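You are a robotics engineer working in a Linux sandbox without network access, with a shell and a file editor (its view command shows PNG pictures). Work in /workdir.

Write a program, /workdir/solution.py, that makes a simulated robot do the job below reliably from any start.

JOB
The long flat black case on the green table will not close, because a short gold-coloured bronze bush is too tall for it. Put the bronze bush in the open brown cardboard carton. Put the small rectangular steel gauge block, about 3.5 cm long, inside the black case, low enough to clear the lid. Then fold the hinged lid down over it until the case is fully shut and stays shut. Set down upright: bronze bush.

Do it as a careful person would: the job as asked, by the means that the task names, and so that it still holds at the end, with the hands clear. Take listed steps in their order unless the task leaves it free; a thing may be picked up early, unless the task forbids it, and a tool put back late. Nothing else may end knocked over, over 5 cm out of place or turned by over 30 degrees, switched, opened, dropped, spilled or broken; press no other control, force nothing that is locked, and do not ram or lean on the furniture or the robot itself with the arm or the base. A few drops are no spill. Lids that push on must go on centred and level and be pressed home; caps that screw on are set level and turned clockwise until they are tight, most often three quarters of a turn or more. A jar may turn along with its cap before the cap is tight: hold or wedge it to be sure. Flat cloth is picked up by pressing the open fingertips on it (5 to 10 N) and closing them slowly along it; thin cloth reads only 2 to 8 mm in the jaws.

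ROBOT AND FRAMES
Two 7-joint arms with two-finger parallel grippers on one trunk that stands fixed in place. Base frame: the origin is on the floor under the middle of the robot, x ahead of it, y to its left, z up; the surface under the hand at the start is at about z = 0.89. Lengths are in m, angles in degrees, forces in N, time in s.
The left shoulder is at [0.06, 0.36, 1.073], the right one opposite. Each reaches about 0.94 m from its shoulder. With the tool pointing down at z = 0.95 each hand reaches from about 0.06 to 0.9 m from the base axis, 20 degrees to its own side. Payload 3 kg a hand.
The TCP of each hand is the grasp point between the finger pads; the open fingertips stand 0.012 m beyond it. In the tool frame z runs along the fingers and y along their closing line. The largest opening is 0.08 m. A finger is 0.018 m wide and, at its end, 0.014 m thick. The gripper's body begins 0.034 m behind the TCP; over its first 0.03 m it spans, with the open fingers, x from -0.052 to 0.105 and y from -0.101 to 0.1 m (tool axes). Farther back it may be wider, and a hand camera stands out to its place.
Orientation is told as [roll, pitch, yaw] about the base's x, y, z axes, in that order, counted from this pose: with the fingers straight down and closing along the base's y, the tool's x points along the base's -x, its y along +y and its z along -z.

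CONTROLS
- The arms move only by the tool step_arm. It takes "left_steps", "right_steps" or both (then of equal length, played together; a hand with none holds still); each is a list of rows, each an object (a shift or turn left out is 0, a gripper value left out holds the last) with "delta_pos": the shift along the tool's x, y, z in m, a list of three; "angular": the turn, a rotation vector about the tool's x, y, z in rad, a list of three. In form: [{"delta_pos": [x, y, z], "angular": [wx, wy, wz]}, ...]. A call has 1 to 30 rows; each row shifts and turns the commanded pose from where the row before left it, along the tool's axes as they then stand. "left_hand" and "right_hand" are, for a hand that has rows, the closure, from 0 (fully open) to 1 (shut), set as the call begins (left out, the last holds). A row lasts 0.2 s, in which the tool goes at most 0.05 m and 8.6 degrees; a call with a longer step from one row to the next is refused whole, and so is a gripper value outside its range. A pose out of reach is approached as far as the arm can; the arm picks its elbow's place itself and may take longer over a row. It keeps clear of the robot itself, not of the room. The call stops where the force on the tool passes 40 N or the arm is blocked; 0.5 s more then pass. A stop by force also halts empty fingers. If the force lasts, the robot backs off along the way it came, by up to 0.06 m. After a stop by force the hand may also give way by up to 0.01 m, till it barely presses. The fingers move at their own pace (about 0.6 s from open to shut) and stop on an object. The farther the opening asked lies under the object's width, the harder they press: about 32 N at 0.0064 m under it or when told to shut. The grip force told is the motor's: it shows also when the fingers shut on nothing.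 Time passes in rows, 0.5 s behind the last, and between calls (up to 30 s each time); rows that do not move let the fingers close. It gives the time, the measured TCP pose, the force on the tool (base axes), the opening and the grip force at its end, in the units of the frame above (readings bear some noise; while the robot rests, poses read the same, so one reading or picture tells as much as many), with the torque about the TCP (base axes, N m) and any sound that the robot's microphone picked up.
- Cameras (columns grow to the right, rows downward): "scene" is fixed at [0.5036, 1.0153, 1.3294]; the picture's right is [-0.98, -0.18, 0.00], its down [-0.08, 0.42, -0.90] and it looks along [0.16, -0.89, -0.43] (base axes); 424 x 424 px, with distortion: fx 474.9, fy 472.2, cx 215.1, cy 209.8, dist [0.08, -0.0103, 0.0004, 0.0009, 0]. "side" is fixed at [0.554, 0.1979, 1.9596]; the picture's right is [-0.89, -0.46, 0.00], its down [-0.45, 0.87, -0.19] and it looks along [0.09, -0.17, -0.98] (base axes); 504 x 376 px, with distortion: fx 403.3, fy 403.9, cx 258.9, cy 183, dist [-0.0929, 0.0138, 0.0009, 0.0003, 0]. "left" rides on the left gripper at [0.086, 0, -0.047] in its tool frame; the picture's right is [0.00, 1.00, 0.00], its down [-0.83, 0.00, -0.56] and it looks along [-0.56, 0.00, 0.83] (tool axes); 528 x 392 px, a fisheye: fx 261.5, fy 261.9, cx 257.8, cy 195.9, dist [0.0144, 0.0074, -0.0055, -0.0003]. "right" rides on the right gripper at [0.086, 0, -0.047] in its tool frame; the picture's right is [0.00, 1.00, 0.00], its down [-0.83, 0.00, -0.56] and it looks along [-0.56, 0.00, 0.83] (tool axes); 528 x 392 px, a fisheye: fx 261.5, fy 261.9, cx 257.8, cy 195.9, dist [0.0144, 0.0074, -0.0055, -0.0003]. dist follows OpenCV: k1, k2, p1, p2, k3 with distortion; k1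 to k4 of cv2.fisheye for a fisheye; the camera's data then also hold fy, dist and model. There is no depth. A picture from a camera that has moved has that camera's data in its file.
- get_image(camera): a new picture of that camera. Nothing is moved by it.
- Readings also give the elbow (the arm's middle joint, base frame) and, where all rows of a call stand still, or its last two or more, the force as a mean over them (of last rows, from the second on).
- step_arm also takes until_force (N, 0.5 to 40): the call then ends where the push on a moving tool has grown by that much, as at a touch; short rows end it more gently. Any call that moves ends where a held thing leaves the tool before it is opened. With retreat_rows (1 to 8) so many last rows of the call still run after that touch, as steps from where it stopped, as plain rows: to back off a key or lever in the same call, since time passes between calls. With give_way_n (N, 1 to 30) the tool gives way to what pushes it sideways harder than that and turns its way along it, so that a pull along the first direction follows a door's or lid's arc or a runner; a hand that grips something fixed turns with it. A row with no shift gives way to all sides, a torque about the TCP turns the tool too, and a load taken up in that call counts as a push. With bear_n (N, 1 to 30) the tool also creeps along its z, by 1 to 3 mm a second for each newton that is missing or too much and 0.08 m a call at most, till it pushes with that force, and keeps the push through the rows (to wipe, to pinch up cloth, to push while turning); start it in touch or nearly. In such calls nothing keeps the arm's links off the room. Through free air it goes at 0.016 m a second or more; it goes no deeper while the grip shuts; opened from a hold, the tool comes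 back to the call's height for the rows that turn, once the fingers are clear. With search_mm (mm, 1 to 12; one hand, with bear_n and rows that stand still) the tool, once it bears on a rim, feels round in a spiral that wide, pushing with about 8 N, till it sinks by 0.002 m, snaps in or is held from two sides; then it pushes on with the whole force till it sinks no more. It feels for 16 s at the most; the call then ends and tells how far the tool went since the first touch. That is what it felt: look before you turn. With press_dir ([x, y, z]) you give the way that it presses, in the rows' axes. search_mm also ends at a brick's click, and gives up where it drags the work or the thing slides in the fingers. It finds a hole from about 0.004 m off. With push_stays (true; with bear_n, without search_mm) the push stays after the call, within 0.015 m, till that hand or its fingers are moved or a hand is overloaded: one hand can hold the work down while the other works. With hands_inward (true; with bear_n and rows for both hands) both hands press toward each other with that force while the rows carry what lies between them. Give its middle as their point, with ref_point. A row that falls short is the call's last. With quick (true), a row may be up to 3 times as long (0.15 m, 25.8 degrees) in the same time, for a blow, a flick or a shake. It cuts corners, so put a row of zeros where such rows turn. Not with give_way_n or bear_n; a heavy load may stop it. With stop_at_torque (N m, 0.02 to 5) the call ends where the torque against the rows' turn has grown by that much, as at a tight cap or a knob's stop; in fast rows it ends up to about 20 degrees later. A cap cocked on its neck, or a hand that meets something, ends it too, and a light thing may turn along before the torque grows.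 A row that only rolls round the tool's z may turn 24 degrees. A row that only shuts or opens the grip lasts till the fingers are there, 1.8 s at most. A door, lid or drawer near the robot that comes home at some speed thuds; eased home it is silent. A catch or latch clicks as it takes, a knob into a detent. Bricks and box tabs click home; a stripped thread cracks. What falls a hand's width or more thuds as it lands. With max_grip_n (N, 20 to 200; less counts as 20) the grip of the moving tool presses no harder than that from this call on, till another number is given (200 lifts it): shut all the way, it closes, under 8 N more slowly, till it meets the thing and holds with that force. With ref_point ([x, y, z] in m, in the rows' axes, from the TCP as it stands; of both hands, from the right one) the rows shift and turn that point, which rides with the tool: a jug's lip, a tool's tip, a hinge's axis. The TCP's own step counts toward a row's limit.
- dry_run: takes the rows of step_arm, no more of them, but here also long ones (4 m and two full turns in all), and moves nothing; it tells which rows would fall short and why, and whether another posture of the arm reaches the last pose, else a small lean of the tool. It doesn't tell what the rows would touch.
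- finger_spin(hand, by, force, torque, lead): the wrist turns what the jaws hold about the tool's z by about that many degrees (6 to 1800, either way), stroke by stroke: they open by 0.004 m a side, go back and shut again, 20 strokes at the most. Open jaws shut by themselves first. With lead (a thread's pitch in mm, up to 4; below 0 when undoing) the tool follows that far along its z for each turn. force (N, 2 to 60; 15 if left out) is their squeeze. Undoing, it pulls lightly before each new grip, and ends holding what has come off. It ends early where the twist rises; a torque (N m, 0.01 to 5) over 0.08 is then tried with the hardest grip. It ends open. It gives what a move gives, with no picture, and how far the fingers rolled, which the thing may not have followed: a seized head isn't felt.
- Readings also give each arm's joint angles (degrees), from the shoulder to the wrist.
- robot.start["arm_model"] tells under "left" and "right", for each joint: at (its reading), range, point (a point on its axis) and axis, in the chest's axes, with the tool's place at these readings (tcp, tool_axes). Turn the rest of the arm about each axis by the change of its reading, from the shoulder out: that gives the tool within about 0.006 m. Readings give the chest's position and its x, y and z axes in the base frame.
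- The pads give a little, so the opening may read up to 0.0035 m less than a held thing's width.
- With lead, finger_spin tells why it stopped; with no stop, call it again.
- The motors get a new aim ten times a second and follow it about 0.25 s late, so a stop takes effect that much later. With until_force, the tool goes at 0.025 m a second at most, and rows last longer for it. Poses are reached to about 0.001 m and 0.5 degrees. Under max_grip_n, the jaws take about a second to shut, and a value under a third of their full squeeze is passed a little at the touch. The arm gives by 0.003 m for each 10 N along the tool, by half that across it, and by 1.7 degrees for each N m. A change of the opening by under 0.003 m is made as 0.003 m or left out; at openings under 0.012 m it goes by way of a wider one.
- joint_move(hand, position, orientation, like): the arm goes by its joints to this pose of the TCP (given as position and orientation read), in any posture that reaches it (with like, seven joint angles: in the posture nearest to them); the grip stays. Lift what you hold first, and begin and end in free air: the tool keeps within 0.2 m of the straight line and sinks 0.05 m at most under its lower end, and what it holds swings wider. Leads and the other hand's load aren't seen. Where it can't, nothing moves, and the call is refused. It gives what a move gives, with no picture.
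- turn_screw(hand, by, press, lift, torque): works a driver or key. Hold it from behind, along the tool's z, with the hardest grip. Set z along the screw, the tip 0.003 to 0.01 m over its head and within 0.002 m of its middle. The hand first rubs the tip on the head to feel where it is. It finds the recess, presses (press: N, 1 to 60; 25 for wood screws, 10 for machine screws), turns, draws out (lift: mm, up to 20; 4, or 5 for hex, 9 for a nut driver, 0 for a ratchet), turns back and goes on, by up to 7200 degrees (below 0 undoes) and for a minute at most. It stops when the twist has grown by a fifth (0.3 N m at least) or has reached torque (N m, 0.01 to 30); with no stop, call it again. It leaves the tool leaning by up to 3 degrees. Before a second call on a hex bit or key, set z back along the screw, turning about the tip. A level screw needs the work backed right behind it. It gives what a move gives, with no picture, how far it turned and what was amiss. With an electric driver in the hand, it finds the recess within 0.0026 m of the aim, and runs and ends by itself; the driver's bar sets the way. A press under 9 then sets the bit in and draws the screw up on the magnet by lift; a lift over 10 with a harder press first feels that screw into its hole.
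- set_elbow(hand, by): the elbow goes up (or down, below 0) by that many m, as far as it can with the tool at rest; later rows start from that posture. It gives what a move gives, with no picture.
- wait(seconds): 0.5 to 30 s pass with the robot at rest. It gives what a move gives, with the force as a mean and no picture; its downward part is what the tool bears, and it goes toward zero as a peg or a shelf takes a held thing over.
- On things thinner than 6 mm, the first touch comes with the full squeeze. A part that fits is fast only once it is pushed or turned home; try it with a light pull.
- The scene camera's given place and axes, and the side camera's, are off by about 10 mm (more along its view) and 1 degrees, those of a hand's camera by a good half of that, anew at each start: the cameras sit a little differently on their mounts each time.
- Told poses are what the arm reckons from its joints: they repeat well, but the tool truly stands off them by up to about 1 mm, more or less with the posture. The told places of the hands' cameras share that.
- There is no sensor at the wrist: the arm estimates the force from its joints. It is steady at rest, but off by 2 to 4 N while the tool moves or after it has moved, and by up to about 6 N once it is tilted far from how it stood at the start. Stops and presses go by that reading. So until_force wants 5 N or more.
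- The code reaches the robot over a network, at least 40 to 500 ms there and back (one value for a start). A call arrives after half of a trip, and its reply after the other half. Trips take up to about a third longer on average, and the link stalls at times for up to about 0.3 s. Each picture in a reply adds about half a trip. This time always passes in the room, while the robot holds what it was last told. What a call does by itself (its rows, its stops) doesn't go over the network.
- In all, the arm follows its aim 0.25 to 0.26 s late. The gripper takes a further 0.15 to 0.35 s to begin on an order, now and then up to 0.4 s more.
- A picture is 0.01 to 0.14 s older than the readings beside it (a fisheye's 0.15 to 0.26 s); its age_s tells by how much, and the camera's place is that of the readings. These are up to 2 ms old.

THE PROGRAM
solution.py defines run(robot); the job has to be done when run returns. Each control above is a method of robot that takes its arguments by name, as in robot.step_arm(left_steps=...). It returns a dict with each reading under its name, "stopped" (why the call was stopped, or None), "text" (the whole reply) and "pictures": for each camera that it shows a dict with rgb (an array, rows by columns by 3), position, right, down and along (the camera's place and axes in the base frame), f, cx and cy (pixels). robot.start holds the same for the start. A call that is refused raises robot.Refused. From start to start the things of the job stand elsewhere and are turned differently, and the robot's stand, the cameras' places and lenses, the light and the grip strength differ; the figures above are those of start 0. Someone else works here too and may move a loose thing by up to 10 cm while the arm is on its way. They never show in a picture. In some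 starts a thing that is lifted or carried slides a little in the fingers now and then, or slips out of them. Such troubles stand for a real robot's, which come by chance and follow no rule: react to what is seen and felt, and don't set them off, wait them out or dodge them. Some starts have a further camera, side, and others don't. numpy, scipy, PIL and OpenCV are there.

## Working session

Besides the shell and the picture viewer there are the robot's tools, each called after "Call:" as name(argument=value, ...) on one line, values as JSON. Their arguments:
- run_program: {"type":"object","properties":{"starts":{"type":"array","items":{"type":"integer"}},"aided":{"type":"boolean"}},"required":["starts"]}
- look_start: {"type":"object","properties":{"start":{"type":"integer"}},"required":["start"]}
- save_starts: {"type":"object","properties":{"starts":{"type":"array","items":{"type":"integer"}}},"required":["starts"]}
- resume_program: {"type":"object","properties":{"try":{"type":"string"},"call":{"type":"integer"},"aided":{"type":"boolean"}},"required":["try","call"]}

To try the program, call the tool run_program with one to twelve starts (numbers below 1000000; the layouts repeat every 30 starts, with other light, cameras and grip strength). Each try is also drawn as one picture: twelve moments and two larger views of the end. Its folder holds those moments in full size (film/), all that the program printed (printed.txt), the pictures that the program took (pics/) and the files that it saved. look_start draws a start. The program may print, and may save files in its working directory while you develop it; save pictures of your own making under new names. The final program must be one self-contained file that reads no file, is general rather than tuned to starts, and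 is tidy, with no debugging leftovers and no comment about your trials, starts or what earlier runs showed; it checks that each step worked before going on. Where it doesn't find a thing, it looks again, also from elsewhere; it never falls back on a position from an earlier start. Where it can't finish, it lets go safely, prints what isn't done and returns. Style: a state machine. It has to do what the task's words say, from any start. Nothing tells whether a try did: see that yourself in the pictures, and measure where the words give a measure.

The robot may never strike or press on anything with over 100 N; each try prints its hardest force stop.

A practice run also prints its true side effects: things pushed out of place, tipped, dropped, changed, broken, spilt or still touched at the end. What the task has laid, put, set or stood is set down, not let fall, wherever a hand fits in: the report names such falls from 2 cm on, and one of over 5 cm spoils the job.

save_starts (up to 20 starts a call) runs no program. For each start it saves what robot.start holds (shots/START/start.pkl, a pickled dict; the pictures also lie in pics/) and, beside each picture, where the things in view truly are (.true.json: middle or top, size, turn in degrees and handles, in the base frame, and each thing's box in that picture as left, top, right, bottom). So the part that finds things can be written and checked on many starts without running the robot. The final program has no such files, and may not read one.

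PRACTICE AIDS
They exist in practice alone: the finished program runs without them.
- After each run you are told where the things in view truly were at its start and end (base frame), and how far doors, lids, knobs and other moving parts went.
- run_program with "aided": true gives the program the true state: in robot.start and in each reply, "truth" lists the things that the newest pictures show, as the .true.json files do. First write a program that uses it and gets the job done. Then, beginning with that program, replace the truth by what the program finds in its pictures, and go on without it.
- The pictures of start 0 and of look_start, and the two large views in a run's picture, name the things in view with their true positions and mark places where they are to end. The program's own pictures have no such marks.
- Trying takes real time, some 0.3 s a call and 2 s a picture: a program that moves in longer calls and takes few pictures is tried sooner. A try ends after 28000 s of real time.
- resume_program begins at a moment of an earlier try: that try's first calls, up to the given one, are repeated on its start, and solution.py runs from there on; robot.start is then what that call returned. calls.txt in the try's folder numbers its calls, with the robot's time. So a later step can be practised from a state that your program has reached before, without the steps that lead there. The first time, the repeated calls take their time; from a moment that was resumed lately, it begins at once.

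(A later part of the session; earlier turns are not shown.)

```bash
cd /workdir && cat src/p3_things.py src/p4_scene.py
```

```text
# ---------------------------------------------------------------- the things

@dataclass(frozen=True)
class Thing:
    x: float
    y: float
    yaw: float

    @property
    def frame(self):
        """On the table under the thing's middle, with x along its length."""
        return Pose(np.array([self.x, self.y, TABLE_Z]), level_axes(self.yaw))

    def changed(self, field, change):
        return replace(self, **{field: getattr(self, field) + change})

    def gap_to(self, other):
        return float(np.hypot(self.x - other.x, self.y - other.y))


@dataclass(frozen=True)
class Container(Thing):
    def body(self):
        length, width, height = self.size
        return Box.spanning(self.frame, (-length / 2, -width / 2, 0), (length / 2, width / 2, height))

    def solids(self):
        return [self.body().corners()]

    def walls(self):
        x, y, height = self.size[0] / 2, self.size[1] / 2, self.size[2]
        return [Box.spanning(self.frame, (*low, 0), (*high, height)) for low, high in (
            ((-x, -y), (x, self.wall - y)), ((-x, y - self.wall), (x, y)),
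            ((-x, -y), (self.wall - x, y)), ((x - self.wall, -y), (x, y)))]

    def depth_inside(self, points):
        """How far points lie inside the walls, seen from above."""
        local = np.abs(self.frame.to_local(points))[..., :2]
        return np.min(np.array(self.size[:2]) / 2 - self.wall - local, axis=-1)

    def holds(self, thing):
        return bool(self.depth_inside(thing.frame.p) > 0)


@dataclass(frozen=True)
class Carton(Container):
    size, wall, floor = CARTON_SIZE, CARTON_WALL, TABLE_Z + CARTON_FLOOR
    material, fit_steps = staticmethod(View.brown), dict(x=0.008, y=0.008, yaw=3.0)


@dataclass(frozen=True)
class Case(Container):
    """Its frame's y points from the hinge to the front; `lid` is the lid's angle, 0 when shut."""
    lid: float = LID_OPEN
    size, wall, floor = CASE_SIZE, CASE_WALL, TABLE_Z + CASE_FLOOR
    material, fit_steps = staticmethod(View.black), dict(x=0.008, y=0.008, yaw=3.0, lid=6.0)

    def changed(self, field, change):
        case = super().changed(field, change)
        return replace(case, lid=float(np.clip(case.lid, 0, LID_OPEN + 10)))

    @property
    def lid_frame(self):
        """At the middle of the hinge, with y toward the lid's free edge and z out of its top."""
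        tilt = Rotation.from_euler("x", self.lid, degrees=True).as_matrix()
        return Pose(self.frame.to_base((0, -self.size[1] / 2, self.size[2])), self.frame.axes @ tilt)

    def slab(self):
        length, width, _ = self.size
        return Box.spanning(self.lid_frame, (-length / 2, 0, 0), (length / 2, width, LID_THICKNESS))

    def tab(self):
        length, width, _ = self.size
        return Box.spanning(self.lid_frame, (length / 2, 0.3 * width, 0.002), (length / 2 + 0.016, 0.7 * width, 0.01))

    def solids(self):
        return [self.body().corners(), self.slab().corners()]


@dataclass(frozen=True)
class Tray(Thing):
    """The big tool tray. Its frame is under the middle of its overhanging front, with y into it."""

    def boxes(self):
        """Its top and its foot; the foot is taken longer, for the papers that stick out of the tray."""
        x, depth, height = TRAY_SIZE[0] / 2, *TRAY_SIZE[1:]
        return [Box.spanning(self.frame, (-x - 0.005, 0, TRAY_UNDERSIDE), (x + 0.005, depth, height)),
                Box.spanning(self.frame, (-x - 0.035, TRAY_OVERHANG, 0), (x + 0.035, depth, height))]


@dataclass(frozen=True)
class Block(Thing):
    """The gauge block, on any of its faces."""
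    floor: float = TABLE_Z
    height: float = BLOCK_SIZE[1]
    name, material = "gauge block", staticmethod(View.grey)
    bulk, gaps = 0.01, 0.002    # radii: of a disc that is too wide for it, and of gaps in its colour

    @staticmethod
    def samples(floor):
        return [Block(0, 0, 0, floor, height) for height in BLOCK_SIZE[:2]]

    @property
    def footprint(self):
        """Its length and width, seen from above."""
        return [side for side in BLOCK_SIZE if side != self.height]

    @property
    def right_way_up(self):
        return self.height < BLOCK_SIZE[0]

    def solids(self):
        (length, width), z = self.footprint, self.floor - TABLE_Z
        low, high = (-length / 2, -width / 2, z), (length / 2, width / 2, z + self.height)
        return [Box.spanning(self.frame, low, high).corners()]

    def face(self):
        """The part that has the thing's own colour: the sides only mirror the table."""
        return [self.solids()[0][1::2]]

    def postures(self):
        heights = BLOCK_SIZE[1:] if self.right_way_up else BLOCK_SIZE[:1]
        return [replace(self, yaw=yaw, height=height) for height in heights for yaw in range(0, 180, 20)]


@dataclass(frozen=True)
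class Bush(Thing):
    """The bronze bush. When it lies on its side, `yaw` is the azimuth of its axis.

    `top` is 1 if its top end is where the axis points, -1 if it is the other end, and 0 if that is not known.
    """
    floor: float = TABLE_Z
    standing: bool = True
    top: int = 0
    name, bulk, gaps = "bronze bush", 0.017, 0.009

    @staticmethod
    def samples(floor):
        return [Bush(0, 0, 0, floor)]

    def material(self, view):
        return view.gold_on_card() if self.floor == Carton.floor else view.gold()

    @property
    def height(self):
        return BUSH_HEIGHT if self.standing else BUSH_DIAMETER

    @property
    def axis(self):
        return UP if self.standing else heading(self.yaw)

    @property
    def right_way_up(self):
        return self.standing and self.top > 0

    @property
    def middle(self):
        return np.array([self.x, self.y, self.floor + self.height / 2])

    def end(self, sign):
        """At the middle of the end face toward which the axis points (1) or of the other one (-1), with z out of it."""
        across = heading(self.yaw + 90)
        normal = sign * self.axis
        return Pose(self.middle + BUSH_HEIGHT / 2 * normal, np.column_stack([across, np.cross(normal, across), normal]))

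    def solids(self):
        ring = [BUSH_DIAMETER / 2 * heading(angle) + end * BUSH_HEIGHT / 2 * UP
                for end in (-1, 1) for angle in range(0, 360, 20)]
        local = np.array(ring) if self.standing else np.array(ring)[:, ::-1]
        return [self.frame.to_base(local + (self.floor - TABLE_Z + self.height / 2) * UP)]

    def face(self):
        return self.solids()

    def postures(self):
        return [replace(self, standing=True)] + [replace(self, yaw=yaw, standing=False) for yaw in range(0, 180, 30)]


# ---------------------------------------------------------------- finding them

def climb(thing, score, steps, rounds):
    """Changes the fields named in `steps` for as long as the score grows, in ever finer steps."""
    best = score(thing)
    for scale in 0.5 ** np.arange(rounds):
        for _ in range(12):
            before = best
            for field, step in steps.items():
                for change in (step * scale, -step * scale):
                    trial = thing.changed(field, change)
                    value = score(trial)
                    if value > best:
                        thing, best = trial, value
                        break
            if best == before:
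                break
    return thing, best


def workspace(step):
    return Grid.around((0.5, 0.0), 0.9, step)


def rectangles(views, material, size, count=3):
    """The likeliest places (x, y, yaw) of a box of this size and material."""
    grid = workspace(0.006)
    least = np.full(grid.shape, 2.0, np.float32)
    for view in views:
        seen, share = view.rectify(grid, material(view), z=TABLE_Z + size[2] / 2)
        least = np.where(seen, np.minimum(least, share), least)
    votes = np.where(least > 1, 0, 2 * least - 1).astype(np.float32)
    around = Grid.around((0, 0), 0.27, grid.step).points(0)
    best, best_yaw = np.full(grid.shape, -1.0), np.zeros(grid.shape)
    for yaw in range(0, 180, 6):
        beyond = np.max(np.abs(around @ level_axes(yaw))[..., :2] - np.array(size[:2]) / 2, axis=-1)
        inner, outer = beyond < 0, (beyond > 0.006) & (beyond < 0.036)
        score = cv2.filter2D(votes, -1, (inner / inner.sum() - outer / outer.sum()).astype(np.float32))
        best_yaw[score > best] = yaw
        best = np.maximum(best, score)
    return [(*grid.place(cell)[:2], best_yaw[cell[1], cell[0]]) for cell in peaks(best, count, 15, 0.5)]


def peaks(image, count, spacing, least):
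    """The (column, row) of an image's highest peaks."""
    image, found = image.astype(np.float32), []
    while len(found) < count:
        _, height, _, cell = cv2.minMaxLoc(image)
        if height < least:
            break
        found.append(cell)
        cv2.circle(image, cell, spacing, -1.0, -1)
    return found


def fit_container(guess, views, in_front=()):
    """Fits a container's outline to the pictures.

    Returns it with a score: how much more of the material lies inside the outline than around it.
    """
    corners = np.vstack(guess.solids())
    z = corners[:, 2].max()
    maps = []
    for view in views:
        if view.pose().p[2] > z + 0.04:
            outline = view.cast(corners, z)[:, :2]
            radius = np.ptp(outline, axis=0).max() / 2 + 0.05
            grid = Grid.around((outline.min(axis=0) + outline.max(axis=0)) / 2, radius, radius / 130)
            seen, share = view.rectify(grid, guess.material(view), z=z)
            weight = seen * (1 - view.covered_by(grid, in_front, z))
            maps.append((view, grid, weight, weight * (2 * share - 1)))

    def agreement(thing):
        solids = thing.solids()
        return sum(float(np.vdot(view.covered_by(grid, solids, z), votes)) for view, grid, _, votes in maps)

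    thing, _ = climb(guess, agreement, guess.fit_steps, 5)
    sums = np.zeros((2, 2))
    for view, grid, weight, votes in maps:
        inner = view.covered_by(grid, thing.solids(), z) > 0.5
        for row, region in zip(sums, (inner, grow(inner, 8) & ~grow(inner, 2))):
            row += votes[region].sum(), weight[region].sum()
    means = sums[:, 0] / (sums[:, 1] + 300)
    return thing, float(means[0] - means[1]) / 2


def best_of(fits, least):
    thing, score = max(fits, key=lambda fit: fit[1], default=(None, 0.0))
    return thing if score > least else None


def find_case(views, earlier=None):
    """An earlier sighting tells the hinge's side, which the outline of a shut case does not.

    The outline tells the lid's angle only roughly, so the expected angle is kept if it agrees with that.
    """
    guesses = [Case(x, y, yaw + turn) for x, y, yaw in rectangles(views, View.black, CASE_SIZE, 2) for turn in (0, 180)]
    if earlier:
        guesses = [replace(guess, lid=lid) for guess in [earlier, *guesses] for lid in (LID_OPEN, 70.0, 5.0)
                   if abs(wrap(guess.yaw - earlier.yaw)) < 90]
    case = best_of([fit_container(guess, views) for guess in guesses], 0.4)
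    expected = earlier.lid if earlier else LID_OPEN
    return replace(case, lid=expected) if case and abs(case.lid - expected) < 11 else case


def find_carton(views, in_front=()):
    guesses = [Carton(*place) for place in rectangles(views, View.brown, CARTON_SIZE, 2)]
    return best_of([fit_container(guess, views, in_front) for guess in guesses], 0.6)


def sharpness(eye, points):
    """How well a camera shows level things at these points, from 0 to 1."""
    sight = eye - points
    return np.clip(0.25 * sight[..., 2] / np.sum(sight ** 2, axis=-1), 0, 1) ** 2


def nearest_in(mask):
    """For each cell, the index of the nearest cell of a mask."""
    return tuple(distance_transform_edt(~mask, return_distances=False, return_indices=True))


def unlike_paper(view, grid, z):
    """How much each cell within a sheet of paper is darker or brighter than the sheet, leaving out the print."""
    _, light, paper = view.rectify(grid, view.light, view.paper(), z=z)
    paper = without_specks(~without_specks(paper < 0.5, 0.002 / grid.step), 0.005 / grid.step)
    if not paper.any():
        return np.zeros(grid.shape, np.float32)
    sheet = ~grow(~grow(paper, 0.015 / grid.step), 0.018 / grid.step)
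    blank = cv2.morphologyEx(light, cv2.MORPH_CLOSE, disc(0.0025 / grid.step))
    levels = np.uint8(255 * ramp(blank[nearest_in(paper)], -0.5, 1.5))
    ground = cv2.medianBlur(levels, 2 * int(0.03 / grid.step) + 1) / 255 * 2.0 - 0.5
    return sheet * ramp(np.abs(blank - ground), 0.06, 0.16)


def standing_out(view, grid, z, part):
    """Which cells the view shows, and how much each belongs to a small patch of the part's material."""
    seen, *images = view.rectify(grid, part.material(view), view.greenness / 0.7, view.light / 0.7,
                                 view.yellowness / 0.5, z=z)
    nearest_seen = nearest_in(seen)
    share, *channels = (image[nearest_seen] for image in images)    # a wide thing may go on beyond the picture
    brush = disc(part.bulk / grid.step)
    contrast = np.zeros(grid.shape, np.float32)
    for channel in channels:
        ground = [cv2.morphologyEx(cv2.morphologyEx(channel, first, brush), second, brush)
                  for first, second in itertools.permutations((cv2.MORPH_OPEN, cv2.MORPH_CLOSE))]
        contrast += (channel - sum(ground) / 2) ** 2
    narrow = share - cv2.morphologyEx(share, cv2.MORPH_OPEN, brush)
    distinct = np.maximum(ramp(np.sqrt(contrast), 0.3, 0.8), unlike_paper(view, grid, z))
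    share = seen * np.maximum(narrow, share * distinct)
    return seen, cv2.morphologyEx(share, cv2.MORPH_CLOSE, disc(part.gaps / grid.step))


def fit_part(guess, views, in_front, any_posture=True):
    """Fits a small part to the pictures. Returns it with a score from 0 to 1, or -1 if they don't show its place."""
    z = guess.floor + guess.height
    grid = Grid.around(guess.frame.p, 0.065, 0.001)
    maps = []
    for view in views:
        open_sight = view.rectify(grid, z=z)[0] * (1 - view.covered_by(grid, in_front, z))
        inner = view.covered_by(grid, guess.face(), z)
        if np.vdot(inner, open_sight) > 0.7 * inner.sum():
            share = standing_out(view, grid, z, guess)[1] * open_sight
            maps.append((view, float(sharpness(view.pose().p, guess.frame.p)), open_sight, share))
    total = sum(weight for _, weight, _, _ in maps)
    if total < 0.05:
        return guess, -1.0

    def overlap(part):
        """The overlap of the part's face and the cells that stand out, over their union nearby."""
        face, solids, value = part.face(), part.solids(), 0.0
        for view, weight, open_sight, share in maps:
            inner = view.covered_by(grid, face, z) * open_sight
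            whole = view.covered_by(grid, solids, z)
            around = np.minimum(4 * cv2.blur(whole, (17, 17)), 1) * (1 - whole)
            value += weight * np.vdot(inner, share) / (inner.sum() + np.vdot(around, share) + 1)
        return float(value / total)

    def spill(part, direction):
        """How much the patch goes on beyond the part in a direction, as it does on a longer thing."""
< truncated lines 360-374 >
..."
    along_y, along_x = np.gradient(cv2.GaussianBlur(image, (0, 0), blur))
    return along_x + 1j * along_y


def posture_of(bush, views):
    """The bush with the posture that its glints show: rings when it stands, lines along its axis when it lies."""
    grid = Grid.around(bush.frame.p, 0.014, 0.0005)
    inside = np.linalg.norm(grid.points() - bush.frame.p, axis=-1) < 0.0105
    slopes = []
    for view in views:
        seen, light = view.rectify(grid, view.light, z=bush.floor + 0.021)
        slopes.append(slopes_of(light, 1.0)[inside & seen])
    slopes = np.concatenate(slopes)
    grain = np.sum(slopes ** 2 / (np.abs(slopes) + 1e-6)) / (np.sum(np.abs(slopes)) + 1e-6)
    return replace(bush, standing=bool(abs(grain) < 0.55), yaw=float(np.angle(grain, deg=True) / 2 + 90))


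def chamfer_glint(view, end):
    """How much the edge of the bush's bore outshines its surroundings, or None if the picture doesn't show it.

    Only at the bush's top end is that edge chamfered, so that it catches the light.
    """
    grid = Grid.around((0, 0), 0.018, 0.0002)
    plane = grid.points(0)
    seen, *images = view.sample(end.to_base(plane), view.light, view.greenness / 2)
    slopes = [slopes_of(image, 1.5) for image in images]
    edges = seen * sum(slope ** 2 / (np.abs(slope) ** 2 + 0.001) ** 0.75 for slope in slopes)
    places = plane[..., 0] + 1j * plane[..., 1]
    circles = sum(np.exp(2j * np.angle(places) - ((np.abs(places) - diameter / 2) / 0.0004) ** 2)
                  for diameter in (BUSH_BORE, BUSH_DIAMETER))
    fit = sum(cv2.filter2D(np.float32(part(edges)), -1, np.float32(part(circles))) for part in (np.real, np.imag))
    centre = grid.place(cv2.minMaxLoc(fit, np.uint8(np.abs(places) < 0.0035))[3], 0)

    radii = BUSH_BORE / 2 + np.array([-0.001, 0.0003, 0.0006, 0.0009, 0.002])
    rings = centre + np.multiply.outer(radii, [heading(angle) for angle in range(0, 360, 5)])
    seen, light = view.sample(end.to_base(rings), view.light)
    bore, *edge, face = (light + np.roll(light, 1, axis=1) + np.roll(light, -1, axis=1)) / 3
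    return float(np.sort(np.max(edge, axis=0) - np.maximum(bore, face))[-10:].mean()) if seen.all() else None


def spot_parts(part, views, grid, allowed, in_front, count):
    """Places among the allowed cells where such a part may lie, the likeliest first."""
    z = part.floor + part.height
    votes, weights = np.zeros(grid.shape, np.float32), np.full(grid.shape, 0.05, np.float32)
    for view in views:
        seen, share = standing_out(view, grid, z, part)
        weight = seen * (1 - view.covered_by(grid, in_front, z)) * sharpness(view.pose().p, grid.points(z))
        votes += weight * share
        weights += weight
    mean = votes / weights
    blobs = cv2.GaussianBlur(mean, (0, 0), 0.005 / grid.step) - cv2.GaussianBlur(mean, (0, 0), 0.016 / grid.step)
    places = [grid.place(cell) for cell in peaks(blobs * allowed, count, int(0.025 / grid.step), 0.05)]
    return [replace(part, x=x, y=y) for x, y, _ in places]


# ---------------------------------------------------------------- the scene

def mean_over(views, grid, material, in_front=(), z=TABLE_Z):
    """A material's share of each cell, as the mean over the views that show it, and their weight."""
    votes, weights = np.zeros(grid.shape, np.float32), np.zeros(grid.shape, np.float32)
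    for view in views:
        seen, share = view.rectify(grid, material(view), z=z)
        seen &= ~grow(view.covered_by(grid, in_front, z) > 0, 1)
        weight = seen * sharpness(view.pose().p, grid.points(z))
        votes += weight * share
        weights += weight
    return votes / (weights + 1e-6), weights


def patches(mask):
    """For each cell of a mask, how many cells its connected patch has."""
    _, labels, sizes, _ = cv2.connectedComponentsWithStats(mask.astype(np.uint8))
    return mask * sizes[labels, cv2.CC_STAT_AREA]


def find_tray(views, in_front):
    """Finds the tray by its front rim: a long straight edge, dark before it and not green behind it."""
    def shade(view):
        return ramp(view.light, -0.3, -1.3)

    grid = workspace(0.004)
    maps = [mean_over(views, grid, material, in_front, TABLE_Z + TRAY_SIZE[2])[0] for material in (shade, View.green)]
    strips = ((0, -0.012, 0.0, 1.0), (0, 0.0, 0.012, -1.0), (1, -0.16, -0.08, 0.3), (1, 0.0, 0.08, -0.6))
    along = np.linspace(-TRAY_SIZE[0] / 2, TRAY_SIZE[0] / 2, 100)
    samples = [np.array([(x, y, 0) for y in np.linspace(near, far, 7)[1::2] for x in along])
               for _, near, far, _ in strips]

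    def agreement(tray):
        cells = (grid.cell(tray.frame.to_base(points)).astype(np.float32)[None] for points in samples)
        return sum(weight * float(cv2.remap(maps[index], cell, None, cv2.INTER_LINEAR).mean())
                   for (index, _, _, weight), cell in zip(strips, cells))

    stencil, guesses = Grid.around((0, 0), 0.36, grid.step), []
    for yaw in range(-170, -9, 2):
        kernels = np.zeros((2, *stencil.shape), np.float32)
        for (index, _, _, weight), points in zip(strips, samples):
            columns, rows = np.round(stencil.cell(points @ level_axes(yaw).T)).astype(int).T
            np.add.at(kernels[index], (rows, columns), weight / len(points))
        _, score, _, cell = cv2.minMaxLoc(sum(cv2.filter2D(image, -1, kernel, borderType=cv2.BORDER_CONSTANT)
                                              for image, kernel in zip(maps, kernels)))
        guesses.append((Tray(*grid.place(cell)[:2], yaw), score))
    guess = best_of(guesses, -np.inf)
    return best_of([climb(guess, agreement, dict(x=0.008, y=0.008, yaw=1.0), 4)], 0.5)


@dataclass(frozen=True, eq=False)
class Table:
    """A map of the table. All but `top` and `coverage` hold each cell's distance from something."""
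    grid: Grid
    top: np.ndarray
    coverage: np.ndarray    # how well the pictures have shown each cell
    room: np.ndarray        # from anything but bare table
    small_things: np.ndarray
    bottles: np.ndarray

    @staticmethod
    def seen_in(views, containers, in_front):
        def flat(view):
            return np.maximum(ramp(view.greenness, 0.45, 0.75), view.paper())

        grid = workspace(0.004)
        green, coverage = mean_over(views, grid, View.green, in_front)
        sizes = patches(without_specks(green > 0.6, 2))
        widest = grid.place(np.argwhere((sizes == sizes.max()) & (sizes > 0))[:, ::-1])
        top = grid.fill([np.vstack([widest, *containers])]) > 0.5
        known = top & (coverage > 0)

        small_things = known & without_specks(mean_over(views, grid, flat, in_front)[0] < 0.35, 2)
        label, weight = mean_over(views, grid, View.blue, z=TABLE_Z + BOTTLE_LABEL_HEIGHT)
        bottles = grow(without_specks((label > 0.6) & (weight > 0.02), 2), 3)
        taken = without_specks(green < 0.5, 3) | ~known
        return Table(grid, top, coverage, *map(grid.distance_to, (taken, small_things, bottles)))

    def with_part(self, part):
        away = self.grid.distance_to(self.grid.fill(part.solids()) > 0)
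        return replace(self, room=np.minimum(self.room, away), small_things=np.minimum(self.small_things, away))

    def gaps(self, distances, height, points):
        """How far points are from the things of one of the maps, which are so high."""
        aside, above = self.grid.read(distances, points, 1.0), points[..., 2] - TABLE_Z - height
        return np.where(aside > 0, np.hypot(aside, np.maximum(above, 0)), above)


@dataclass(frozen=True, eq=False)
class Floor:
    """A map of the carton's floor."""
    grid: Grid
    room: np.ndarray            # each cell's distance from the walls and from what lies in the carton
    long_things: np.ndarray     # the cells at things that are far longer than a part

    @staticmethod
    def seen_in(views, carton, in_front):
        grid, z = Grid.around(carton.frame.p, 0.21, 0.003), carton.floor + 0.008
        inside = carton.depth_inside(grid.points()) > 0

        def foreign(view):
            seen, greenness, yellowness = view.rectify(grid, view.greenness, view.yellowness, z=z)
            floor = seen & inside & (view.covered_by(grid, in_front, z) == 0)
            if not floor.any():
                return 1 - view.brown()
            return np.maximum(ramp(np.abs(view.greenness - np.median(greenness[floor])), 0.4, 0.7),
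                              ramp(np.abs(view.yellowness - np.median(yellowness[floor])), 0.2, 0.4))

        share, weight = mean_over(views, grid, foreign, in_front, z)
        taken = without_specks((share > 0.4) & inside, 1)
        long_things = patches(grow(taken, 4)) * grid.step ** 2 > 0.0035
        return Floor(grid, grid.distance_to(taken | (weight == 0) | ~inside), long_things)


@dataclass(frozen=True, eq=False)
class Scene:
    case: Case
    carton: Carton
    furniture: tuple = ()       # of boxes
    table: Table = None
    floor: Floor = None

    @staticmethod
    def seen_in(views, case, carton):
        containers = case.solids() + carton.solids()
        tray = find_tray(views, containers)
        scene = Scene(case, carton, tuple(tray.boxes()) if tray else ())
        scene = replace(scene, table=Table.seen_in(views, containers, scene.in_front(None)),
                        floor=Floor.seen_in(views, carton, scene.in_front(carton)))
        block = best_of(scene.search(Block, views), 0.5)
        return replace(scene, table=scene.table.with_part(block)) if block else scene

    @cached_property
    def boxes(self):
        return [*self.case.walls(), self.case.slab(), self.case.tab(), *self.carton.walls(), *self.furniture]

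    def with_lid(self, angle):
        return replace(self, case=replace(self.case, lid=angle))

    def with_carton_turned(self):
        """Pairs of a push at one end of the carton and the scene that it would give, where there is room for it."""
        table, others = self.table, (self.case.body(), self.case.slab(), *self.furniture)
        for push, end, side in itertools.product(CARTON_PUSHES, (-1, 1), (-1, 1)):
            x, y, _ = self.carton.frame.to_base((0, side * push / 2, 0))
            carton = Carton(x, y, self.carton.yaw + end * side * np.degrees(push / CARTON_LEVER / 2))
            points = np.vstack([np.linspace(*pair, 15) for pair in itertools.combinations(carton.solids()[0], 2)])
            points = points[self.carton.body().distance(points) > 0.015]
            gaps = [box.distance(points) for box in others]
            gaps += [table.grid.read(distances, points) for distances in (table.small_things, table.bottles)]
            if np.min(gaps) > 0.005 and table.grid.read(table.top, points, False).all():
                yield push, replace(self, carton=carton)

    def container_of(self, part):
        return next((box for box in (self.case, self.carton) if box.holds(part)), None)

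    def in_front(self, container):
        """What may hide a part that lies in this container, or on the table if it is None."""
        boxes = [self.case.slab(), self.case.tab(), *(self.furniture if container is None else ())]
        for box in (self.case, self.carton):
            boxes += box.walls() if box is container else [box.body()]
        return [box.corners() for box in boxes]

    def on_open_table(self, points, margin):
        """Which points of the table's plane lie on the table, so far from all that stands on it."""
        boxes = [self.case.body(), self.carton.body(), *self.furniture]
        free = np.min([box.distance(points) for box in boxes], axis=0) > margin
        return free & self.table.grid.read(grow(self.table.top, 3), points, False)

    def gaps(self, points, working):
        """How far points of a hand are from the things. Its `working` ones may go down among small things."""
        table = self.table
        tall = np.min([box.distance(points) for box in self.boxes] + [table.gaps(table.bottles, BOTTLE_HEIGHT, points)],
                      axis=0)
        ground = TABLE_Z + SMALL_THING_HEIGHT * (self.carton.depth_inside(points) > 0)
        low = np.minimum(points[..., 2] - ground, table.gaps(table.small_things, SMALL_THING_HEIGHT, points))
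        return np.where(working, tall, np.minimum(tall, low))

    def in_sight(self, eyes, point):
        """From which of the eyes nothing hides a point."""
        lines = np.linspace(point + 0.02 * unit(eyes - point), eyes, 30)
        return self.gaps(lines, True).min(axis=0) > 0.008

    def contradicted_by(self, view):
        """Whether a picture shows bare table, not its dark mirror image, where the case or the carton should be."""
        table = without_specks((view.green() > 0.8) & (view.light > -0.6), 4)
        for box in (self.case, self.carton):
            grid = Grid.around(box.frame.p, 0.33, 0.003)
            seen, green = view.rectify(grid, table)
            bare = seen & (green > 0.5) & (sharpness(view.pose().p, grid.points()) > 0.03)
            for field, step in box.fit_steps.items():
                for change in (-step, step):
                    bare &= view.covered_by(grid, box.changed(field, change).solids()) > 0.99
            if without_specks(bare, 1).sum() * grid.step ** 2 > 0.001:
                return True
        return False

    def search(self, kind, views, near=None):
        """Fits of a kind of part with their scores, the best first; `near` narrows the search."""
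        fits = []
        for container in (self.case, self.carton, None):
            if near is not None:
                grid = Grid.around(near, 0.15, 0.002)
            else:
                grid = Grid.around(container.frame.p, 0.21, 0.002) if container else workspace(0.003)
            points = grid.points()
            allowed = container.depth_inside(points) > 0.002 if container else self.on_open_table(points, 0.002)
            allowed &= nearest_shoulder(points) < REACH + 0.02
            if kind is Block:       # a piece of a white pen looks like it
                allowed &= ~self.floor.grid.read(self.floor.long_things, points, False)
            in_front = self.in_front(container)
            for sample in kind.samples(container.floor if container else TABLE_Z) if allowed.any() else ():
                guesses = spot_parts(sample, views, grid, allowed, in_front, 4 if near is None else 2)
                fits += [fit_part(guess, views, in_front) for guess in guesses]
        return sorted(fits, key=lambda fit: -fit[1])

    def blind_spots(self, count):
        """The places within reach that the pictures of the table have shown least well."""
        table, points = self.table, self.table.grid.points()
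        open_table = table.top & self.on_open_table(points, 0.01) & (nearest_shoulder(points) < REACH)
        need = cv2.GaussianBlur(open_table * ramp(table.coverage, 1.5, 0.0), (0, 0), 8) * open_table
        return [table.grid.place(cell) for cell in peaks(need, count, int(0.15 / table.grid.step), 0.02)]
```

```bash
cd /workdir && sed -n 355,378p src/p3_things.py && cat src/p5_arm.py src/p6_plan.py
```

```text
            value += weight * np.vdot(inner, share) / (inner.sum() + np.vdot(around, share) + 1)
        return float(value / total)

    def spill(part, direction):
        """How much the patch goes on beyond the part in a direction, as it does on a longer thing."""
        shift = 0.011 * heading(part.yaw + direction)
        beyond, value = replace(part, x=part.x + shift[0], y=part.y + shift[1]), 0.0
        for view, weight, open_sight, share in maps:
            strip = view.covered_by(grid, beyond.face(), z) * ~grow(view.covered_by(grid, part.solids(), z) > 0, 2)
            value += weight * np.vdot(strip, share) / (np.vdot(strip, open_sight) + 10)
        return float(value / total)

    starts = sorted(guess.postures(), key=overlap)[-3:] if any_posture else [guess]
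    part, score = max((climb(start, overlap, dict(x=0.003, y=0.003, yaw=10.0), 4) for start in starts),
                      key=lambda fit: fit[1])
    return part, score * (1 - max(spill(part, direction) for direction in range(0, 360, 45)) ** 2)


def slopes_of(image, blur):
    """The gradient of an image, as complex numbers."""
    along_y, along_x = np.gradient(cv2.GaussianBlur(image, (0, 0), blur))
    return along_x + 1j * along_y




# ---------------------------------------------------------------- the arms

class Setback(Exception):
    """Something did not go as planned; the job backs off, looks again and tries anew."""


class FellShort(Setback):
    """The arm could not take the hand all the way."""


def balls(low, high, radius):
    """Balls that fill a box, as rows of x, y, z and radius."""
    spans = [np.linspace(a + radius, b - radius, 1 + int(np.ceil(((b - a) / radius - 2.01) / 1.5)))
             for a, b in zip(low, high)]
    return np.array([(*centre, radius) for centre in itertools.product(*spans)])


# The hand in its tool frame: one shut finger, and the body with the camera and the flange.
FINGER = np.vstack([balls((-0.009, 0, -0.012), (0.009, 0.014, 0.012), 0.005),
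                    balls((-0.011, 0, -0.038), (0.011, 0.028, -0.012), 0.008)])
BODY = np.vstack([balls((-0.021, -0.102, -0.058), (0.021, 0.102, -0.034), 0.012),
                  balls((-0.032, -0.102, -0.15), (0.032, 0.102, -0.05), 0.032),
                  balls((-0.054, -0.017, -0.084), (-0.03, 0.017, -0.041), 0.012),
                  balls((0.073, -0.016, -0.084), (0.112, 0.016, -0.043), 0.011),
                  balls((0.02, -0.015, -0.11), (0.09, 0.015, -0.08), 0.015),
                  balls((-0.046, -0.046, -0.3), (0.046, 0.046, -0.12), 0.046)])
# The wrist and the forearm, as balls: how far up the forearm, how far toward the side on which it bulges, the radius.
FOREARM = np.array([(0.0, -0.03, 0.05), (0.0, 0.02, 0.055), (0.0, 0.075, 0.053), (0.06, 0.088, 0.036),
                    (0.11, 0.082, 0.032), (0.16, 0.055, 0.042), (0.21, 0.005, 0.057), (0.28, 0.0, 0.057)])


def stacked(poses):
    return np.array([pose.p for pose in poses]), np.array([pose.axes for pose in poses])


def shortfall(value, least, ample, slack=0.0):
    """A cost: 0 for an ample value and 1 for the least that will do; steep in the slack below, then infinite."""
    cost = ramp(value, ample, least) ** 2 + 8 * ramp(value, least, least - slack - 1e-9)
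    return np.where(value < least - slack, np.inf, cost)


class Arm:
    def __init__(self, robot, side):
        self.robot, self.side = robot, side
        self.sign = 1 if side == "left" else -1
        self.shoulder = SHOULDERS[side]
        self.camera = Camera()
        self.load = None        # the corners of the held part, in the tool frame
        self.heard = ""
        self.read(robot.start)
        self.outward = self.sign * azimuth(self.pose.p - self.shoulder)

    # What the arm can reach

    def wrist(self, p, z):
        """The wrist's middle, and the direction in which it stands off the tool's axis."""
        on_axis = p - WRIST_BACK * z
        inward = self.shoulder - on_axis
        inward = unit(inward - np.sum(inward * z, axis=-1, keepdims=True) * z)
        return on_axis + WRIST_OFFSET * inward, inward

    def spare_reach(self, p, axes):
        return ARM_LENGTH - np.linalg.norm(self.wrist(p, axes[..., 2])[0] - self.shoulder, axis=-1)

    def twist(self, p, axes):
        """About the angle of the last joint."""
        inward = np.einsum("...i,...ij", self.wrist(p, axes[..., 2])[1], axes)
        angle = self.sign * np.degrees(np.arctan2(inward[..., 1], inward[..., 0]))
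        middle = np.mean(TWIST_RANGE)
        return middle + wrap(angle - middle)

    def twisted(self, p, z, twist):
        """The pose with this place, direction of the fingers and twist."""
        x = Rotation.from_rotvec(-self.sign * np.radians(twist) * z).apply(self.wrist(p, z)[1])
        return Pose(p, np.column_stack([x, np.cross(z, x), z]))

    def clearance(self, scene, p, axes, opening, load=None):
        """For each pose, the least gap between the things and the hand, its load or the forearm."""
        load = np.zeros((0, 3)) if load is None else load
        working = np.vstack([FINGER, FINGER * (1, -1, 1, 1), np.column_stack([load, np.zeros(len(load))])])
        local = np.vstack([working, BODY])
        travel = np.zeros(len(local))
        travel[:2 * len(FINGER)] = np.repeat((0.5, -0.5), len(FINGER))
        spread = np.multiply.outer(np.broadcast_to(opening, len(p)), travel)
        hand = p[:, None] + local[:, :3] @ axes.swapaxes(1, 2) + spread[..., None] * axes[:, None, :, 1]
        wrist, inward = self.wrist(p, axes[..., 2])
        bulge, forearm = self.sign * np.cross(inward, axes[..., 2]), unit(unit(self.shoulder - wrist) + 0.14 * UP)
        links = [wrist + along * forearm + aside * bulge for along, aside, _ in FOREARM]
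        points = np.concatenate([hand, np.stack(links, axis=1)], axis=1)
        radii = np.concatenate([local[:, 3], FOREARM[:, 2]])
        return np.min(scene.gaps(points, np.arange(len(radii)) < len(working)) - radii, axis=1)

    def strain(self, scene, poses, opening, load=None, rise=None, gap=(0.002, 0.016)):
        """The cost of each pose for being tight or at the arm's limits; infinite where it won't do.

        With a `rise`, the way in to each pose counts as well.
        """
        p, axes = stacked(poses)
        opening = np.broadcast_to(opening, len(p))
        twist = self.twist(p, axes)
        stages = [p] + [p + np.multiply.outer(rise, UP) - back * axes[..., 2] for back in WAY_IN if rise is not None]
        cost = (shortfall(np.minimum(twist - TWIST_RANGE[0], TWIST_RANGE[1] - twist), 0, 30)
                + 2 * shortfall(self.spare_reach(np.array(stages), axes).min(axis=0), 0.0, 0.03, slack=0.003))
        tightness = np.where(np.isfinite(cost), 0.0, np.inf)
        for staged in stages:
            left = np.flatnonzero(np.isfinite(tightness))
            if len(left):
                gaps = self.clearance(scene, staged[left], axes[left], opening[left], load)
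                tightness[left] = np.maximum(tightness[left], shortfall(gaps, *gap, slack=0.005))
        return cost + 3 * tightness

    # Ways through free air

    def raised(self, pose, height):
        """A pose lifted to a height, and drawn toward the shoulder as far as the reach asks."""
        if height <= pose.p[2]:
            return pose
        pose = pose.shifted((height - pose.p[2]) * UP)
        lack = 0.01 - self.spare_reach(pose.p, pose.axes)
        return pose.shifted(1.1 * max(lack, 0) * heading(azimuth(self.shoulder - pose.p)))

    def between(self, first, second):
        """The poses on a straight way that keeps the last joint within its range."""
        twists = [self.twist(pose.p, pose.axes) for pose in (first, second)]
        z0, z1 = first.axes[:, 2], second.axes[:, 2]
        turn = np.hypot(twists[1] - twists[0], np.degrees(np.arccos(min(z0 @ z1, 1.0))))
        count = 1 + int(max(np.linalg.norm(second.p - first.p) / 0.024, turn / 7))
        return [self.twisted(first.p + share * (second.p - first.p), unit(z0 + share * (z1 - z0)),
                             twists[0] + share * (twists[1] - twists[0])) for share in np.linspace(0, 1, count + 1)]

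    def route(self, scene, goal, opening):
        """The lowest way to a goal, up, across and down, that keeps well clear of the things."""
        def gaps(leg):
            return self.clearance(scene, *stacked(leg), opening, self.load)

        best, widest = None, -np.inf
        for height in np.arange(TABLE_Z + 0.07, TABLE_Z + 0.4, 0.02):
            stops = [self.pose, self.raised(self.pose, height), self.raised(goal, height), goal]
            up, across, down = (self.between(*pair) for pair in zip(stops, stops[1:]))
            if scene is None:
                return up + across + down
            rising, sinking = gaps(up), gaps(down)
            margin = min(gaps(across).min() - 0.025, rising.min() - 0.6 * min(rising[0], 0.025),
                         sinking.min() - 0.6 * min(sinking[-1], 0.025), self.spare_reach(*stacked(across)).min())
            if margin > widest:
                best, widest = up + up[-1:] + across + down[:1] + down, margin
            if margin >= 0:
                break
        if widest < -0.015:
            raise Setback("there is no clear way for the hand")
        return best

    # Moving and looking

    def read(self, reply):
        turn = Rotation.from_euler("xyz", reply[f"{self.side}_orientation"], degrees=True).as_matrix()
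        self.pose = Pose(np.array(reply[f"{self.side}_position"]), turn @ tool_axes(90))
        self.opening = reply[f"{self.side}_gripper_width"]
        self.force = np.array(reply[f"{self.side}_ft_force"])
        self.heard += str(reply.get("heard") or "")
        if self.load is not None and self.opening < EMPTY_JAWS:
            self.load = None
            raise Setback("the part has slipped out of the fingers")

    def rows(self, path, pace):
        """Rows for step_arm from the present pose along a path; a repeated pose makes a pause."""
        poses = [self.pose]
        for target in path:
            last = poses[-1]
            turn = np.degrees(np.linalg.norm(last.turn_to(target)))
            count = 1 + int(max(np.linalg.norm(target.p - last.p) / pace, turn / 8.4))
            poses += [last.toward(target, (index + 1) / count) for index in range(count)]
        return [dict(delta_pos=first.to_local(second.p).tolist(), angular=first.turn_to(second).tolist())
                for first, second in zip(poses, poses[1:])]

    def follow(self, path, pace, opening=None, **options):
        """Follows a path at `pace` m a row. Returns whether it got through without a stop."""
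        if opening is not None:
            options[f"{self.side}_hand"] = float(np.clip(1 - opening / FULL_OPENING, 0, 1))
        rows = self.rows(path, pace)
        for index in range(0, len(rows), 30):
            reply = self.robot.step_arm(**{f"{self.side}_steps": rows[index:index + 30]}, **options)
            self.read(reply)
            if reply["stopped"]:
                return False
        return True

    def move(self, path, pace, opening=None, **options):
        """Follows a path, and makes sure that the hand has arrived."""
        if not self.follow(path + path[-1:], pace, opening, **options):
            raise Setback("the hand was stopped on its way")
        if np.linalg.norm(self.pose.p - path[-1].p) > 0.005 or np.linalg.norm(self.pose.turn_to(path[-1])) > 0.07:
            raise FellShort("the hand fell short")

    def travel(self, scene, goal, opening=None):
        """Goes to a goal through free air; empty fingers are set to `opening` on the way."""
        opening = None if self.load is not None else opening
        self.move(self.route(scene, goal, max(opening or 0, self.opening)), 0.03, opening)

    def set_jaws(self, opening):
        self.follow([self.pose] * 2, 1.0, opening)

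    def view(self, picture):
        return View(self.camera, picture, self.pose, self.opening, self.load)

    def look(self):
        return self.view(self.robot.get_image(camera=self.side)["pictures"][self.side])


# ---------------------------------------------------------------- planning

def way_in(pose, rise=RISE):
    """The poses that lead to a grasp or a resting place, the outermost first."""
    return [pose.shifted(rise * UP).backed(back) for back in WAY_IN] + [pose]


def tip_drop(lean):
    """How far the fingers' lowest corner is under the TCP."""
    return TIP_LENGTH * np.cos(np.radians(lean)) + TIP_HALF_WIDTH * abs(np.sin(np.radians(lean)))


@dataclass(frozen=True, eq=False)
class Grasp:
    held: Thing             # the part as it lies once the jaws are shut
    pose: Pose
    opening: float
    widths: tuple           # between which the shut jaws must read
    lean: float             # of the hand when it sets the part down
    cost: float
    final: bool             # whether the part may go to its container in this hold, or only to the table

    @cached_property
    def corners(self):
        """The held part's corners in the tool frame."""
        return self.pose.to_local(self.held.solids()[0])

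    @property
    def rise(self):
        """A hand that lies low comes in along its fingers, as it may have to reach under something."""
        return RISE if self.pose.axes[2, 2] < -np.cos(np.radians(42)) else 0.0

    def shuts_freely(self, arm, scene):
        """Whether no wall stands between the fingers."""
        openings = np.linspace(self.opening, 0, 8)
        return arm.clearance(scene, *stacked([self.pose] * len(openings)), openings).min() > -0.004

    def resting_pose(self, spot, closing):
        """The hand's pose when the part rests on a spot."""
        axes = tool_axes(closing, self.lean)
        corners = self.corners @ axes.T
        return Pose(spot - (*corners[:, :2].mean(axis=0), corners[:, 2].min()), axes)


def tipping_grasps(block):
    """For a block that stands on end: a hand that leans the other way after the move lays it down."""
    corners = block.frame.to_local(block.solids()[0])
    for side, skew, (lean, later), play in itertools.product(
            range(0, 360, 90), range(-30, 31, 10), TIPPING_TURNS, (0.011, 0.006)):
        span = 2 * np.abs(corners @ heading(side + skew)).max()
        place = block.frame.p + (block.floor - TABLE_Z + 0.72 * block.height) * UP
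        yield Grasp(replace(block, yaw=block.yaw + skew), Pose(place, tool_axes(block.yaw + side + skew, lean)),
                    span + 2 * play, (EMPTY_JAWS, span + 0.008), later,
                    (skew / 18) ** 2 + (lean / 45) ** 2 + 100 * (0.011 - play), final=True)


def block_grasps(block):
    """Across the block's width, where jaws that are askew turn it as they shut, or from end to end.

    Askew from end to end, the jaws pinch only two edges: that will do just to move the block to a better place.
    """
    length, breadth = block.footprint
    holds = []      # the closing line, the shift of the TCP, how the block turns, its width in the jaws, a cost
    for skew, shift in itertools.product(range(-48, 49, 8), (0, -0.008, 0.008)):
        holds.append((90 + skew, shift * heading(0), skew, breadth, (skew / 24) ** 2 + 25 * abs(shift)))
    for skew, shift in itertools.product(range(-35, 36, 7), (0, -0.004, 0.004)):
        if not shift or abs(skew) < 25:
            cost = 0.7 + 2 * bool(skew) + (skew / 20) ** 2 + 200 * abs(shift)
            holds.append((skew, shift * heading(90 + skew), 0, length, cost))
    corners = block.frame.to_local(block.solids()[0])
    for (closing, shift, turn, width, cost), flip, lean, play in itertools.product(
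            holds, (0, 180), (25, 18, 9, 0, -10, -20, -28, -35, -40, -44, -47, -50), (0.011, 0.006)):
        span = 2 * np.abs((corners - shift) @ heading(closing)).max()
        middle = block.frame.to_base(shift + (block.floor - TABLE_Z + TIP_GAP + tip_drop(lean)) * UP)
        yield Grasp(replace(block, yaw=block.yaw + turn), Pose(middle, tool_axes(block.yaw + closing + flip, lean)),
                    span + 2 * play, (width - 0.008, span + 0.008), lean,
                    cost + (lean / 45) ** 2 + 100 * (0.011 - play), final=(closing - turn) % 90 == 0)


def bush_holds(bush):
    """The closing lines for a bush, each with its skew and the hand's leans before and after the move.

    Jaws that are askew turn a lying bush as they shut. A hand that leans the other way after the move stands a
    lying bush up, or lays a standing one down; so a bush that is upside down takes two such moves.
    """
    level = [(lean, lean) for lean in (22, 14, 7, 0, -10, -22, -35)]
    if bush.standing:
        return [(closing, 0, *leans) for closing in range(0, 360, 10)
                for leans in level + list(QUARTER_TURNS if bush.top < 0 else ())]
    return [(bush.yaw + side + skew, skew, *leans) for side in range(0, 360, 90) for skew in range(-36, 37, 12)
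            for leans in level + list(QUARTER_TURNS if side % 180 and abs(skew) < 30 else ())]


def bush_grasps(bush):
    corners = bush.solids()[0] - bush.middle
    for (closing, skew, lean, later), play in itertools.product(bush_holds(bush), (0.012, 0.006)):
        axes, held = tool_axes(closing, lean), replace(bush, yaw=bush.yaw + skew)
        top_rise = bush.top * (tool_axes(closing, later) @ axes.T @ held.axis)[2]
        if top_rise < -0.5 and not bush.standing:
            continue
        cost = (skew / 18) ** 2 + 100 * (0.012 - play)
        if lean == later:
            cost += (lean / 30) ** 2 + (0 if bush.right_way_up else 5)
            gaps = (0.006, 0.01, 0.014) if bush.standing else (TIP_GAP,)
            places = [(bush.frame.p + shift * heading(closing + 90), gap, 70 * (gap - gaps[0]) + 150 * abs(shift))
                      for gap in gaps for shift in (0, -0.004, 0.004)]
        else:
            cost += (75 - abs(lean - later)) / 12
            middle = bush.middle + 0.003 * (lean < -30) * axes[:, 0]
            sinking = bush.floor + TIP_GAP + tip_drop(lean) - middle[2]
            places = [(middle + axes[:, 2] * sinking / axes[2, 2], TIP_GAP, 0)]
        span = 2 * np.abs(corners @ axes[:, 1]).max()
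        for (x, y, _), gap, extra in places:
            yield Grasp(held, Pose(np.array([x, y, bush.floor + gap + tip_drop(lean)]), axes), span + 2 * play,
                        (BUSH_DIAMETER - 0.004, span + 0.003), later, cost + extra, final=top_rise > 0.5)


def grasps_for(part):
    if isinstance(part, Bush):
        return bush_grasps(part)
    return block_grasps(part) if part.right_way_up else tipping_grasps(part)


def case_spots(case):
    """Pairs of a resting place and its cost."""
    return [(case.frame.to_base((along, across, CASE_FLOOR)), 3 * abs(along) + 20 * abs(across))
            for along in (0, -0.04, 0.04, -0.08, 0.08) for across in (0, 0.01, 0.02, -0.01)]


def carton_spots(scene):
    spots = scene.carton.frame.to_base(list(itertools.product(
        np.arange(-0.125, 0.13, 0.025), (-0.035, -0.018, 0, 0.018, 0.035), [CARTON_FLOOR])))
    costs = 4 * shortfall(scene.floor.grid.read(scene.floor.room, spots), 0.03, 0.07)
    return [(spots[index], costs[index]) for index in np.argsort(costs)[:30] if np.isfinite(costs[index])]


def table_spots(scene, part):
    """Bare places on which a part can be put down for a better grasp."""
    spots = scene.table.grid.points()[::10, ::10].reshape(-1, 3)
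    spots = spots[scene.table.grid.read(scene.table.room, spots) > 0.04]
    way = np.linalg.norm(spots - part.frame.p, axis=-1)
    costs = (shortfall(np.min([box.distance(spots) for box in scene.boxes], axis=0), 0.045, 0.13) + way
             + shortfall(REACH - nearest_shoulder(spots), 0.12, 0.25))
    return [(spots[index], costs[index]) for index in np.argsort(costs)[:30] if np.isfinite(costs[index])]


class Planner:
    """Chooses poses for the arms, and keeps away from those that have failed."""

    def __init__(self, arms):
        self.arms = arms
        self.failed = []

    def costs(self, arm, scene, poses, opening, load=None, **limits):
        costs = arm.strain(scene, poses, opening, load, **limits)
        p, axes = stacked(poses)
        for pose in (pose for side, pose in self.failed if side == arm.side):
            alike = np.sum(axes * pose.axes, axis=(1, 2)) > 1 + 2 * np.cos(np.radians(12))
            costs += 4 * (alike & (np.linalg.norm(p - pose.p, axis=-1) < 0.03))
        return costs

    def placings(self, scene, arm, grasp, spots):
        """Pairs of a cost and a pose in which a grasped part rests on one of the spots, the best first."""
        options = [(cost, grasp.resting_pose(spot, closing))
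                   for spot, cost in spots for closing in scene.case.yaw + np.arange(0, 360, 12)]
        if not options:
            return []
        costs, poses = zip(*options)
        costs = costs + self.costs(arm, scene, poses, grasp.opening, grasp.corners, rise=RISE)
        return [(costs[index], poses[index]) for index in np.argsort(costs) if np.isfinite(costs[index])]

    def transfer(self, scene, part, spots, final):
        """The cost, arm and grasp of the best way to bring a part to one of the spots, for good if `final`."""
        grasps = [grasp for grasp in grasps_for(part) if grasp.final or not final]
        best, placing_costs = (np.inf, None, None), {}
        if not grasps:
            return best
        poses, openings, rises = zip(*((grasp.pose, grasp.opening, grasp.rise) for grasp in grasps))
        options = [(grasp.cost + cost, arm, grasp) for arm in self.arms
                   for grasp, cost in zip(grasps, self.costs(arm, scene, poses, openings, rise=rises))]
        floor = min((cost for _, cost in spots), default=np.inf)
        for cost, arm, grasp in sorted(options, key=lambda option: option[0]):
            if cost + floor + 0.1 >= best[0]:
                break
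            alike = (arm.side, grasp.lean, round(grasp.pose.p[2], 3), round(grasp.pose.axes[2, 0], 2))
            if alike not in placing_costs:
                placing_costs[alike] = next(iter(self.placings(scene, arm, grasp, spots)), (np.inf,))[0]
            if cost + placing_costs[alike] < best[0] and grasp.shuts_freely(arm, scene):
                best = (cost + placing_costs[alike], arm, grasp)
        return best

    def lookout(self, scene, arms, point, normal, distances, eyes_before):
        """The arm and pose for a good picture of a face with this middle and normal, from another side than before."""
        poses, eyes, costs = [], [], []
        for closing, lean, slant, distance in itertools.product(
                range(0, 360, 20), (0, -15, -30, 12, 25), (5, 13, 22, 35), distances):
            axes = tool_axes(closing, lean)
            sight = axes @ (-np.sin(np.radians(slant)), 0, np.cos(np.radians(slant)))
            pose = Pose(point - distance * sight - axes @ CAMERA_PLACE, axes)
            in_picture = np.radians(slant + 9) * distance > 0.02
            if in_picture and pose.p[2] > LOWEST_LOOKOUT and sight @ normal < -0.5:
                poses.append(pose)
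                eyes.append(point - distance * sight)
                costs.append(4 * (1 + sight @ normal) + 1.3 * np.log(distance) + (lean / 60) ** 2 + (slant < 10) * 0.2)
        eyes, gap = np.array(eyes), (0.03, 0.05) if min(distances) > 0.1 else (0.013, 0.025)
        costs = np.where(scene.in_sight(eyes, point), costs, np.inf)
        for eye in eyes_before:
            costs += 2 * ramp(np.linalg.norm(unit(eyes - point) - unit(eye - point), axis=-1), 0.5, 0.1)
        options = []
        for rank, arm in enumerate(arms):
            turn = np.abs(arm.twist(*stacked(poses)) - arm.twist(arm.pose.p, arm.pose.axes))
            total = costs + self.costs(arm, scene, poses, FULL_OPENING, gap=gap) + turn / 250 + 0.7 * rank
            options.append((total.min(), arm, poses[np.argmin(total)]))
        cost, arm, pose = min(options, key=lambda option: option[0])
        return (arm, pose) if np.isfinite(cost) else (None, None)

    def carton_stroke(self, scene, after):
        """The arm and path with which shut fingertips push the carton's wall from inside, to give the later scene."""
        swing = wrap(after.carton.yaw - scene.carton.yaw, 180)
        after = replace(after, carton=replace(after.carton, yaw=scene.carton.yaw + swing))
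        side = np.sign(scene.carton.frame.to_local(after.carton.frame.p)[1])
        end = np.sign(swing) * side
        place = (end * CARTON_LEVER, side * (CARTON_SIZE[1] / 2 - 0.037), CARTON_SIZE[2] - 0.006)
        options = []
        for arm, turn, lean in itertools.product(self.arms, range(0, 360, 90), (0, 12, -12, -24)):
            first, last = (Pose(state.carton.frame.to_base(place), tool_axes(scene.carton.yaw + turn, lean))
                           for state in (scene, after))
            cost = self.costs(arm, scene, [first], 0.0) + self.costs(arm, after, [last], 0.0) + (lean / 20) ** 2
            options.append((cost[0], arm, [first, last.shifted(0.02 * side * after.carton.frame.axes[:, 1]), last]))
        cost, arm, path = min(options, key=lambda option: option[0])
        if not np.isfinite(cost):
            raise Setback("no hand can reach into the carton")
        return arm, path

    def lid_stroke(self, scene, goal):
        """The arm and path with which shut fingertips swing the lid to an angle; it begins above the lid."""
        case = scene.case
        behind = 1 if goal <= max(case.lid, LID_AJAR) else -1
        start = max(case.lid, LID_AJAR) + 20 * behind
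        angles = np.linspace(start, goal, 2 + int(abs(goal - start) / 7))
        options = []
        for arm, along, turn in itertools.product(self.arms, (0, -0.05, 0.05, -0.1, 0.1), (0, 180)):
            contact = (along, LID_CONTACT, LID_THICKNESS * (behind > 0))
            offset = TIP_LENGTH * UP - behind * TIP_HALF_WIDTH * case.frame.axes[:, 1]
            path = [Pose(replace(case, lid=angle).lid_frame.to_base(contact) + offset, tool_axes(case.yaw + turn))
                    for angle in angles]
            path.insert(0, arm.raised(path[0], TABLE_Z + 0.16))
            costs = self.costs(arm, scene.with_lid(0), path, 0.0)
            options.append((costs.max() + 8 * abs(along), arm, path))
        cost, arm, path = min(options, key=lambda option: option[0])
        if not np.isfinite(cost):
            raise Setback("no hand can reach the lid")
        return arm, path
```

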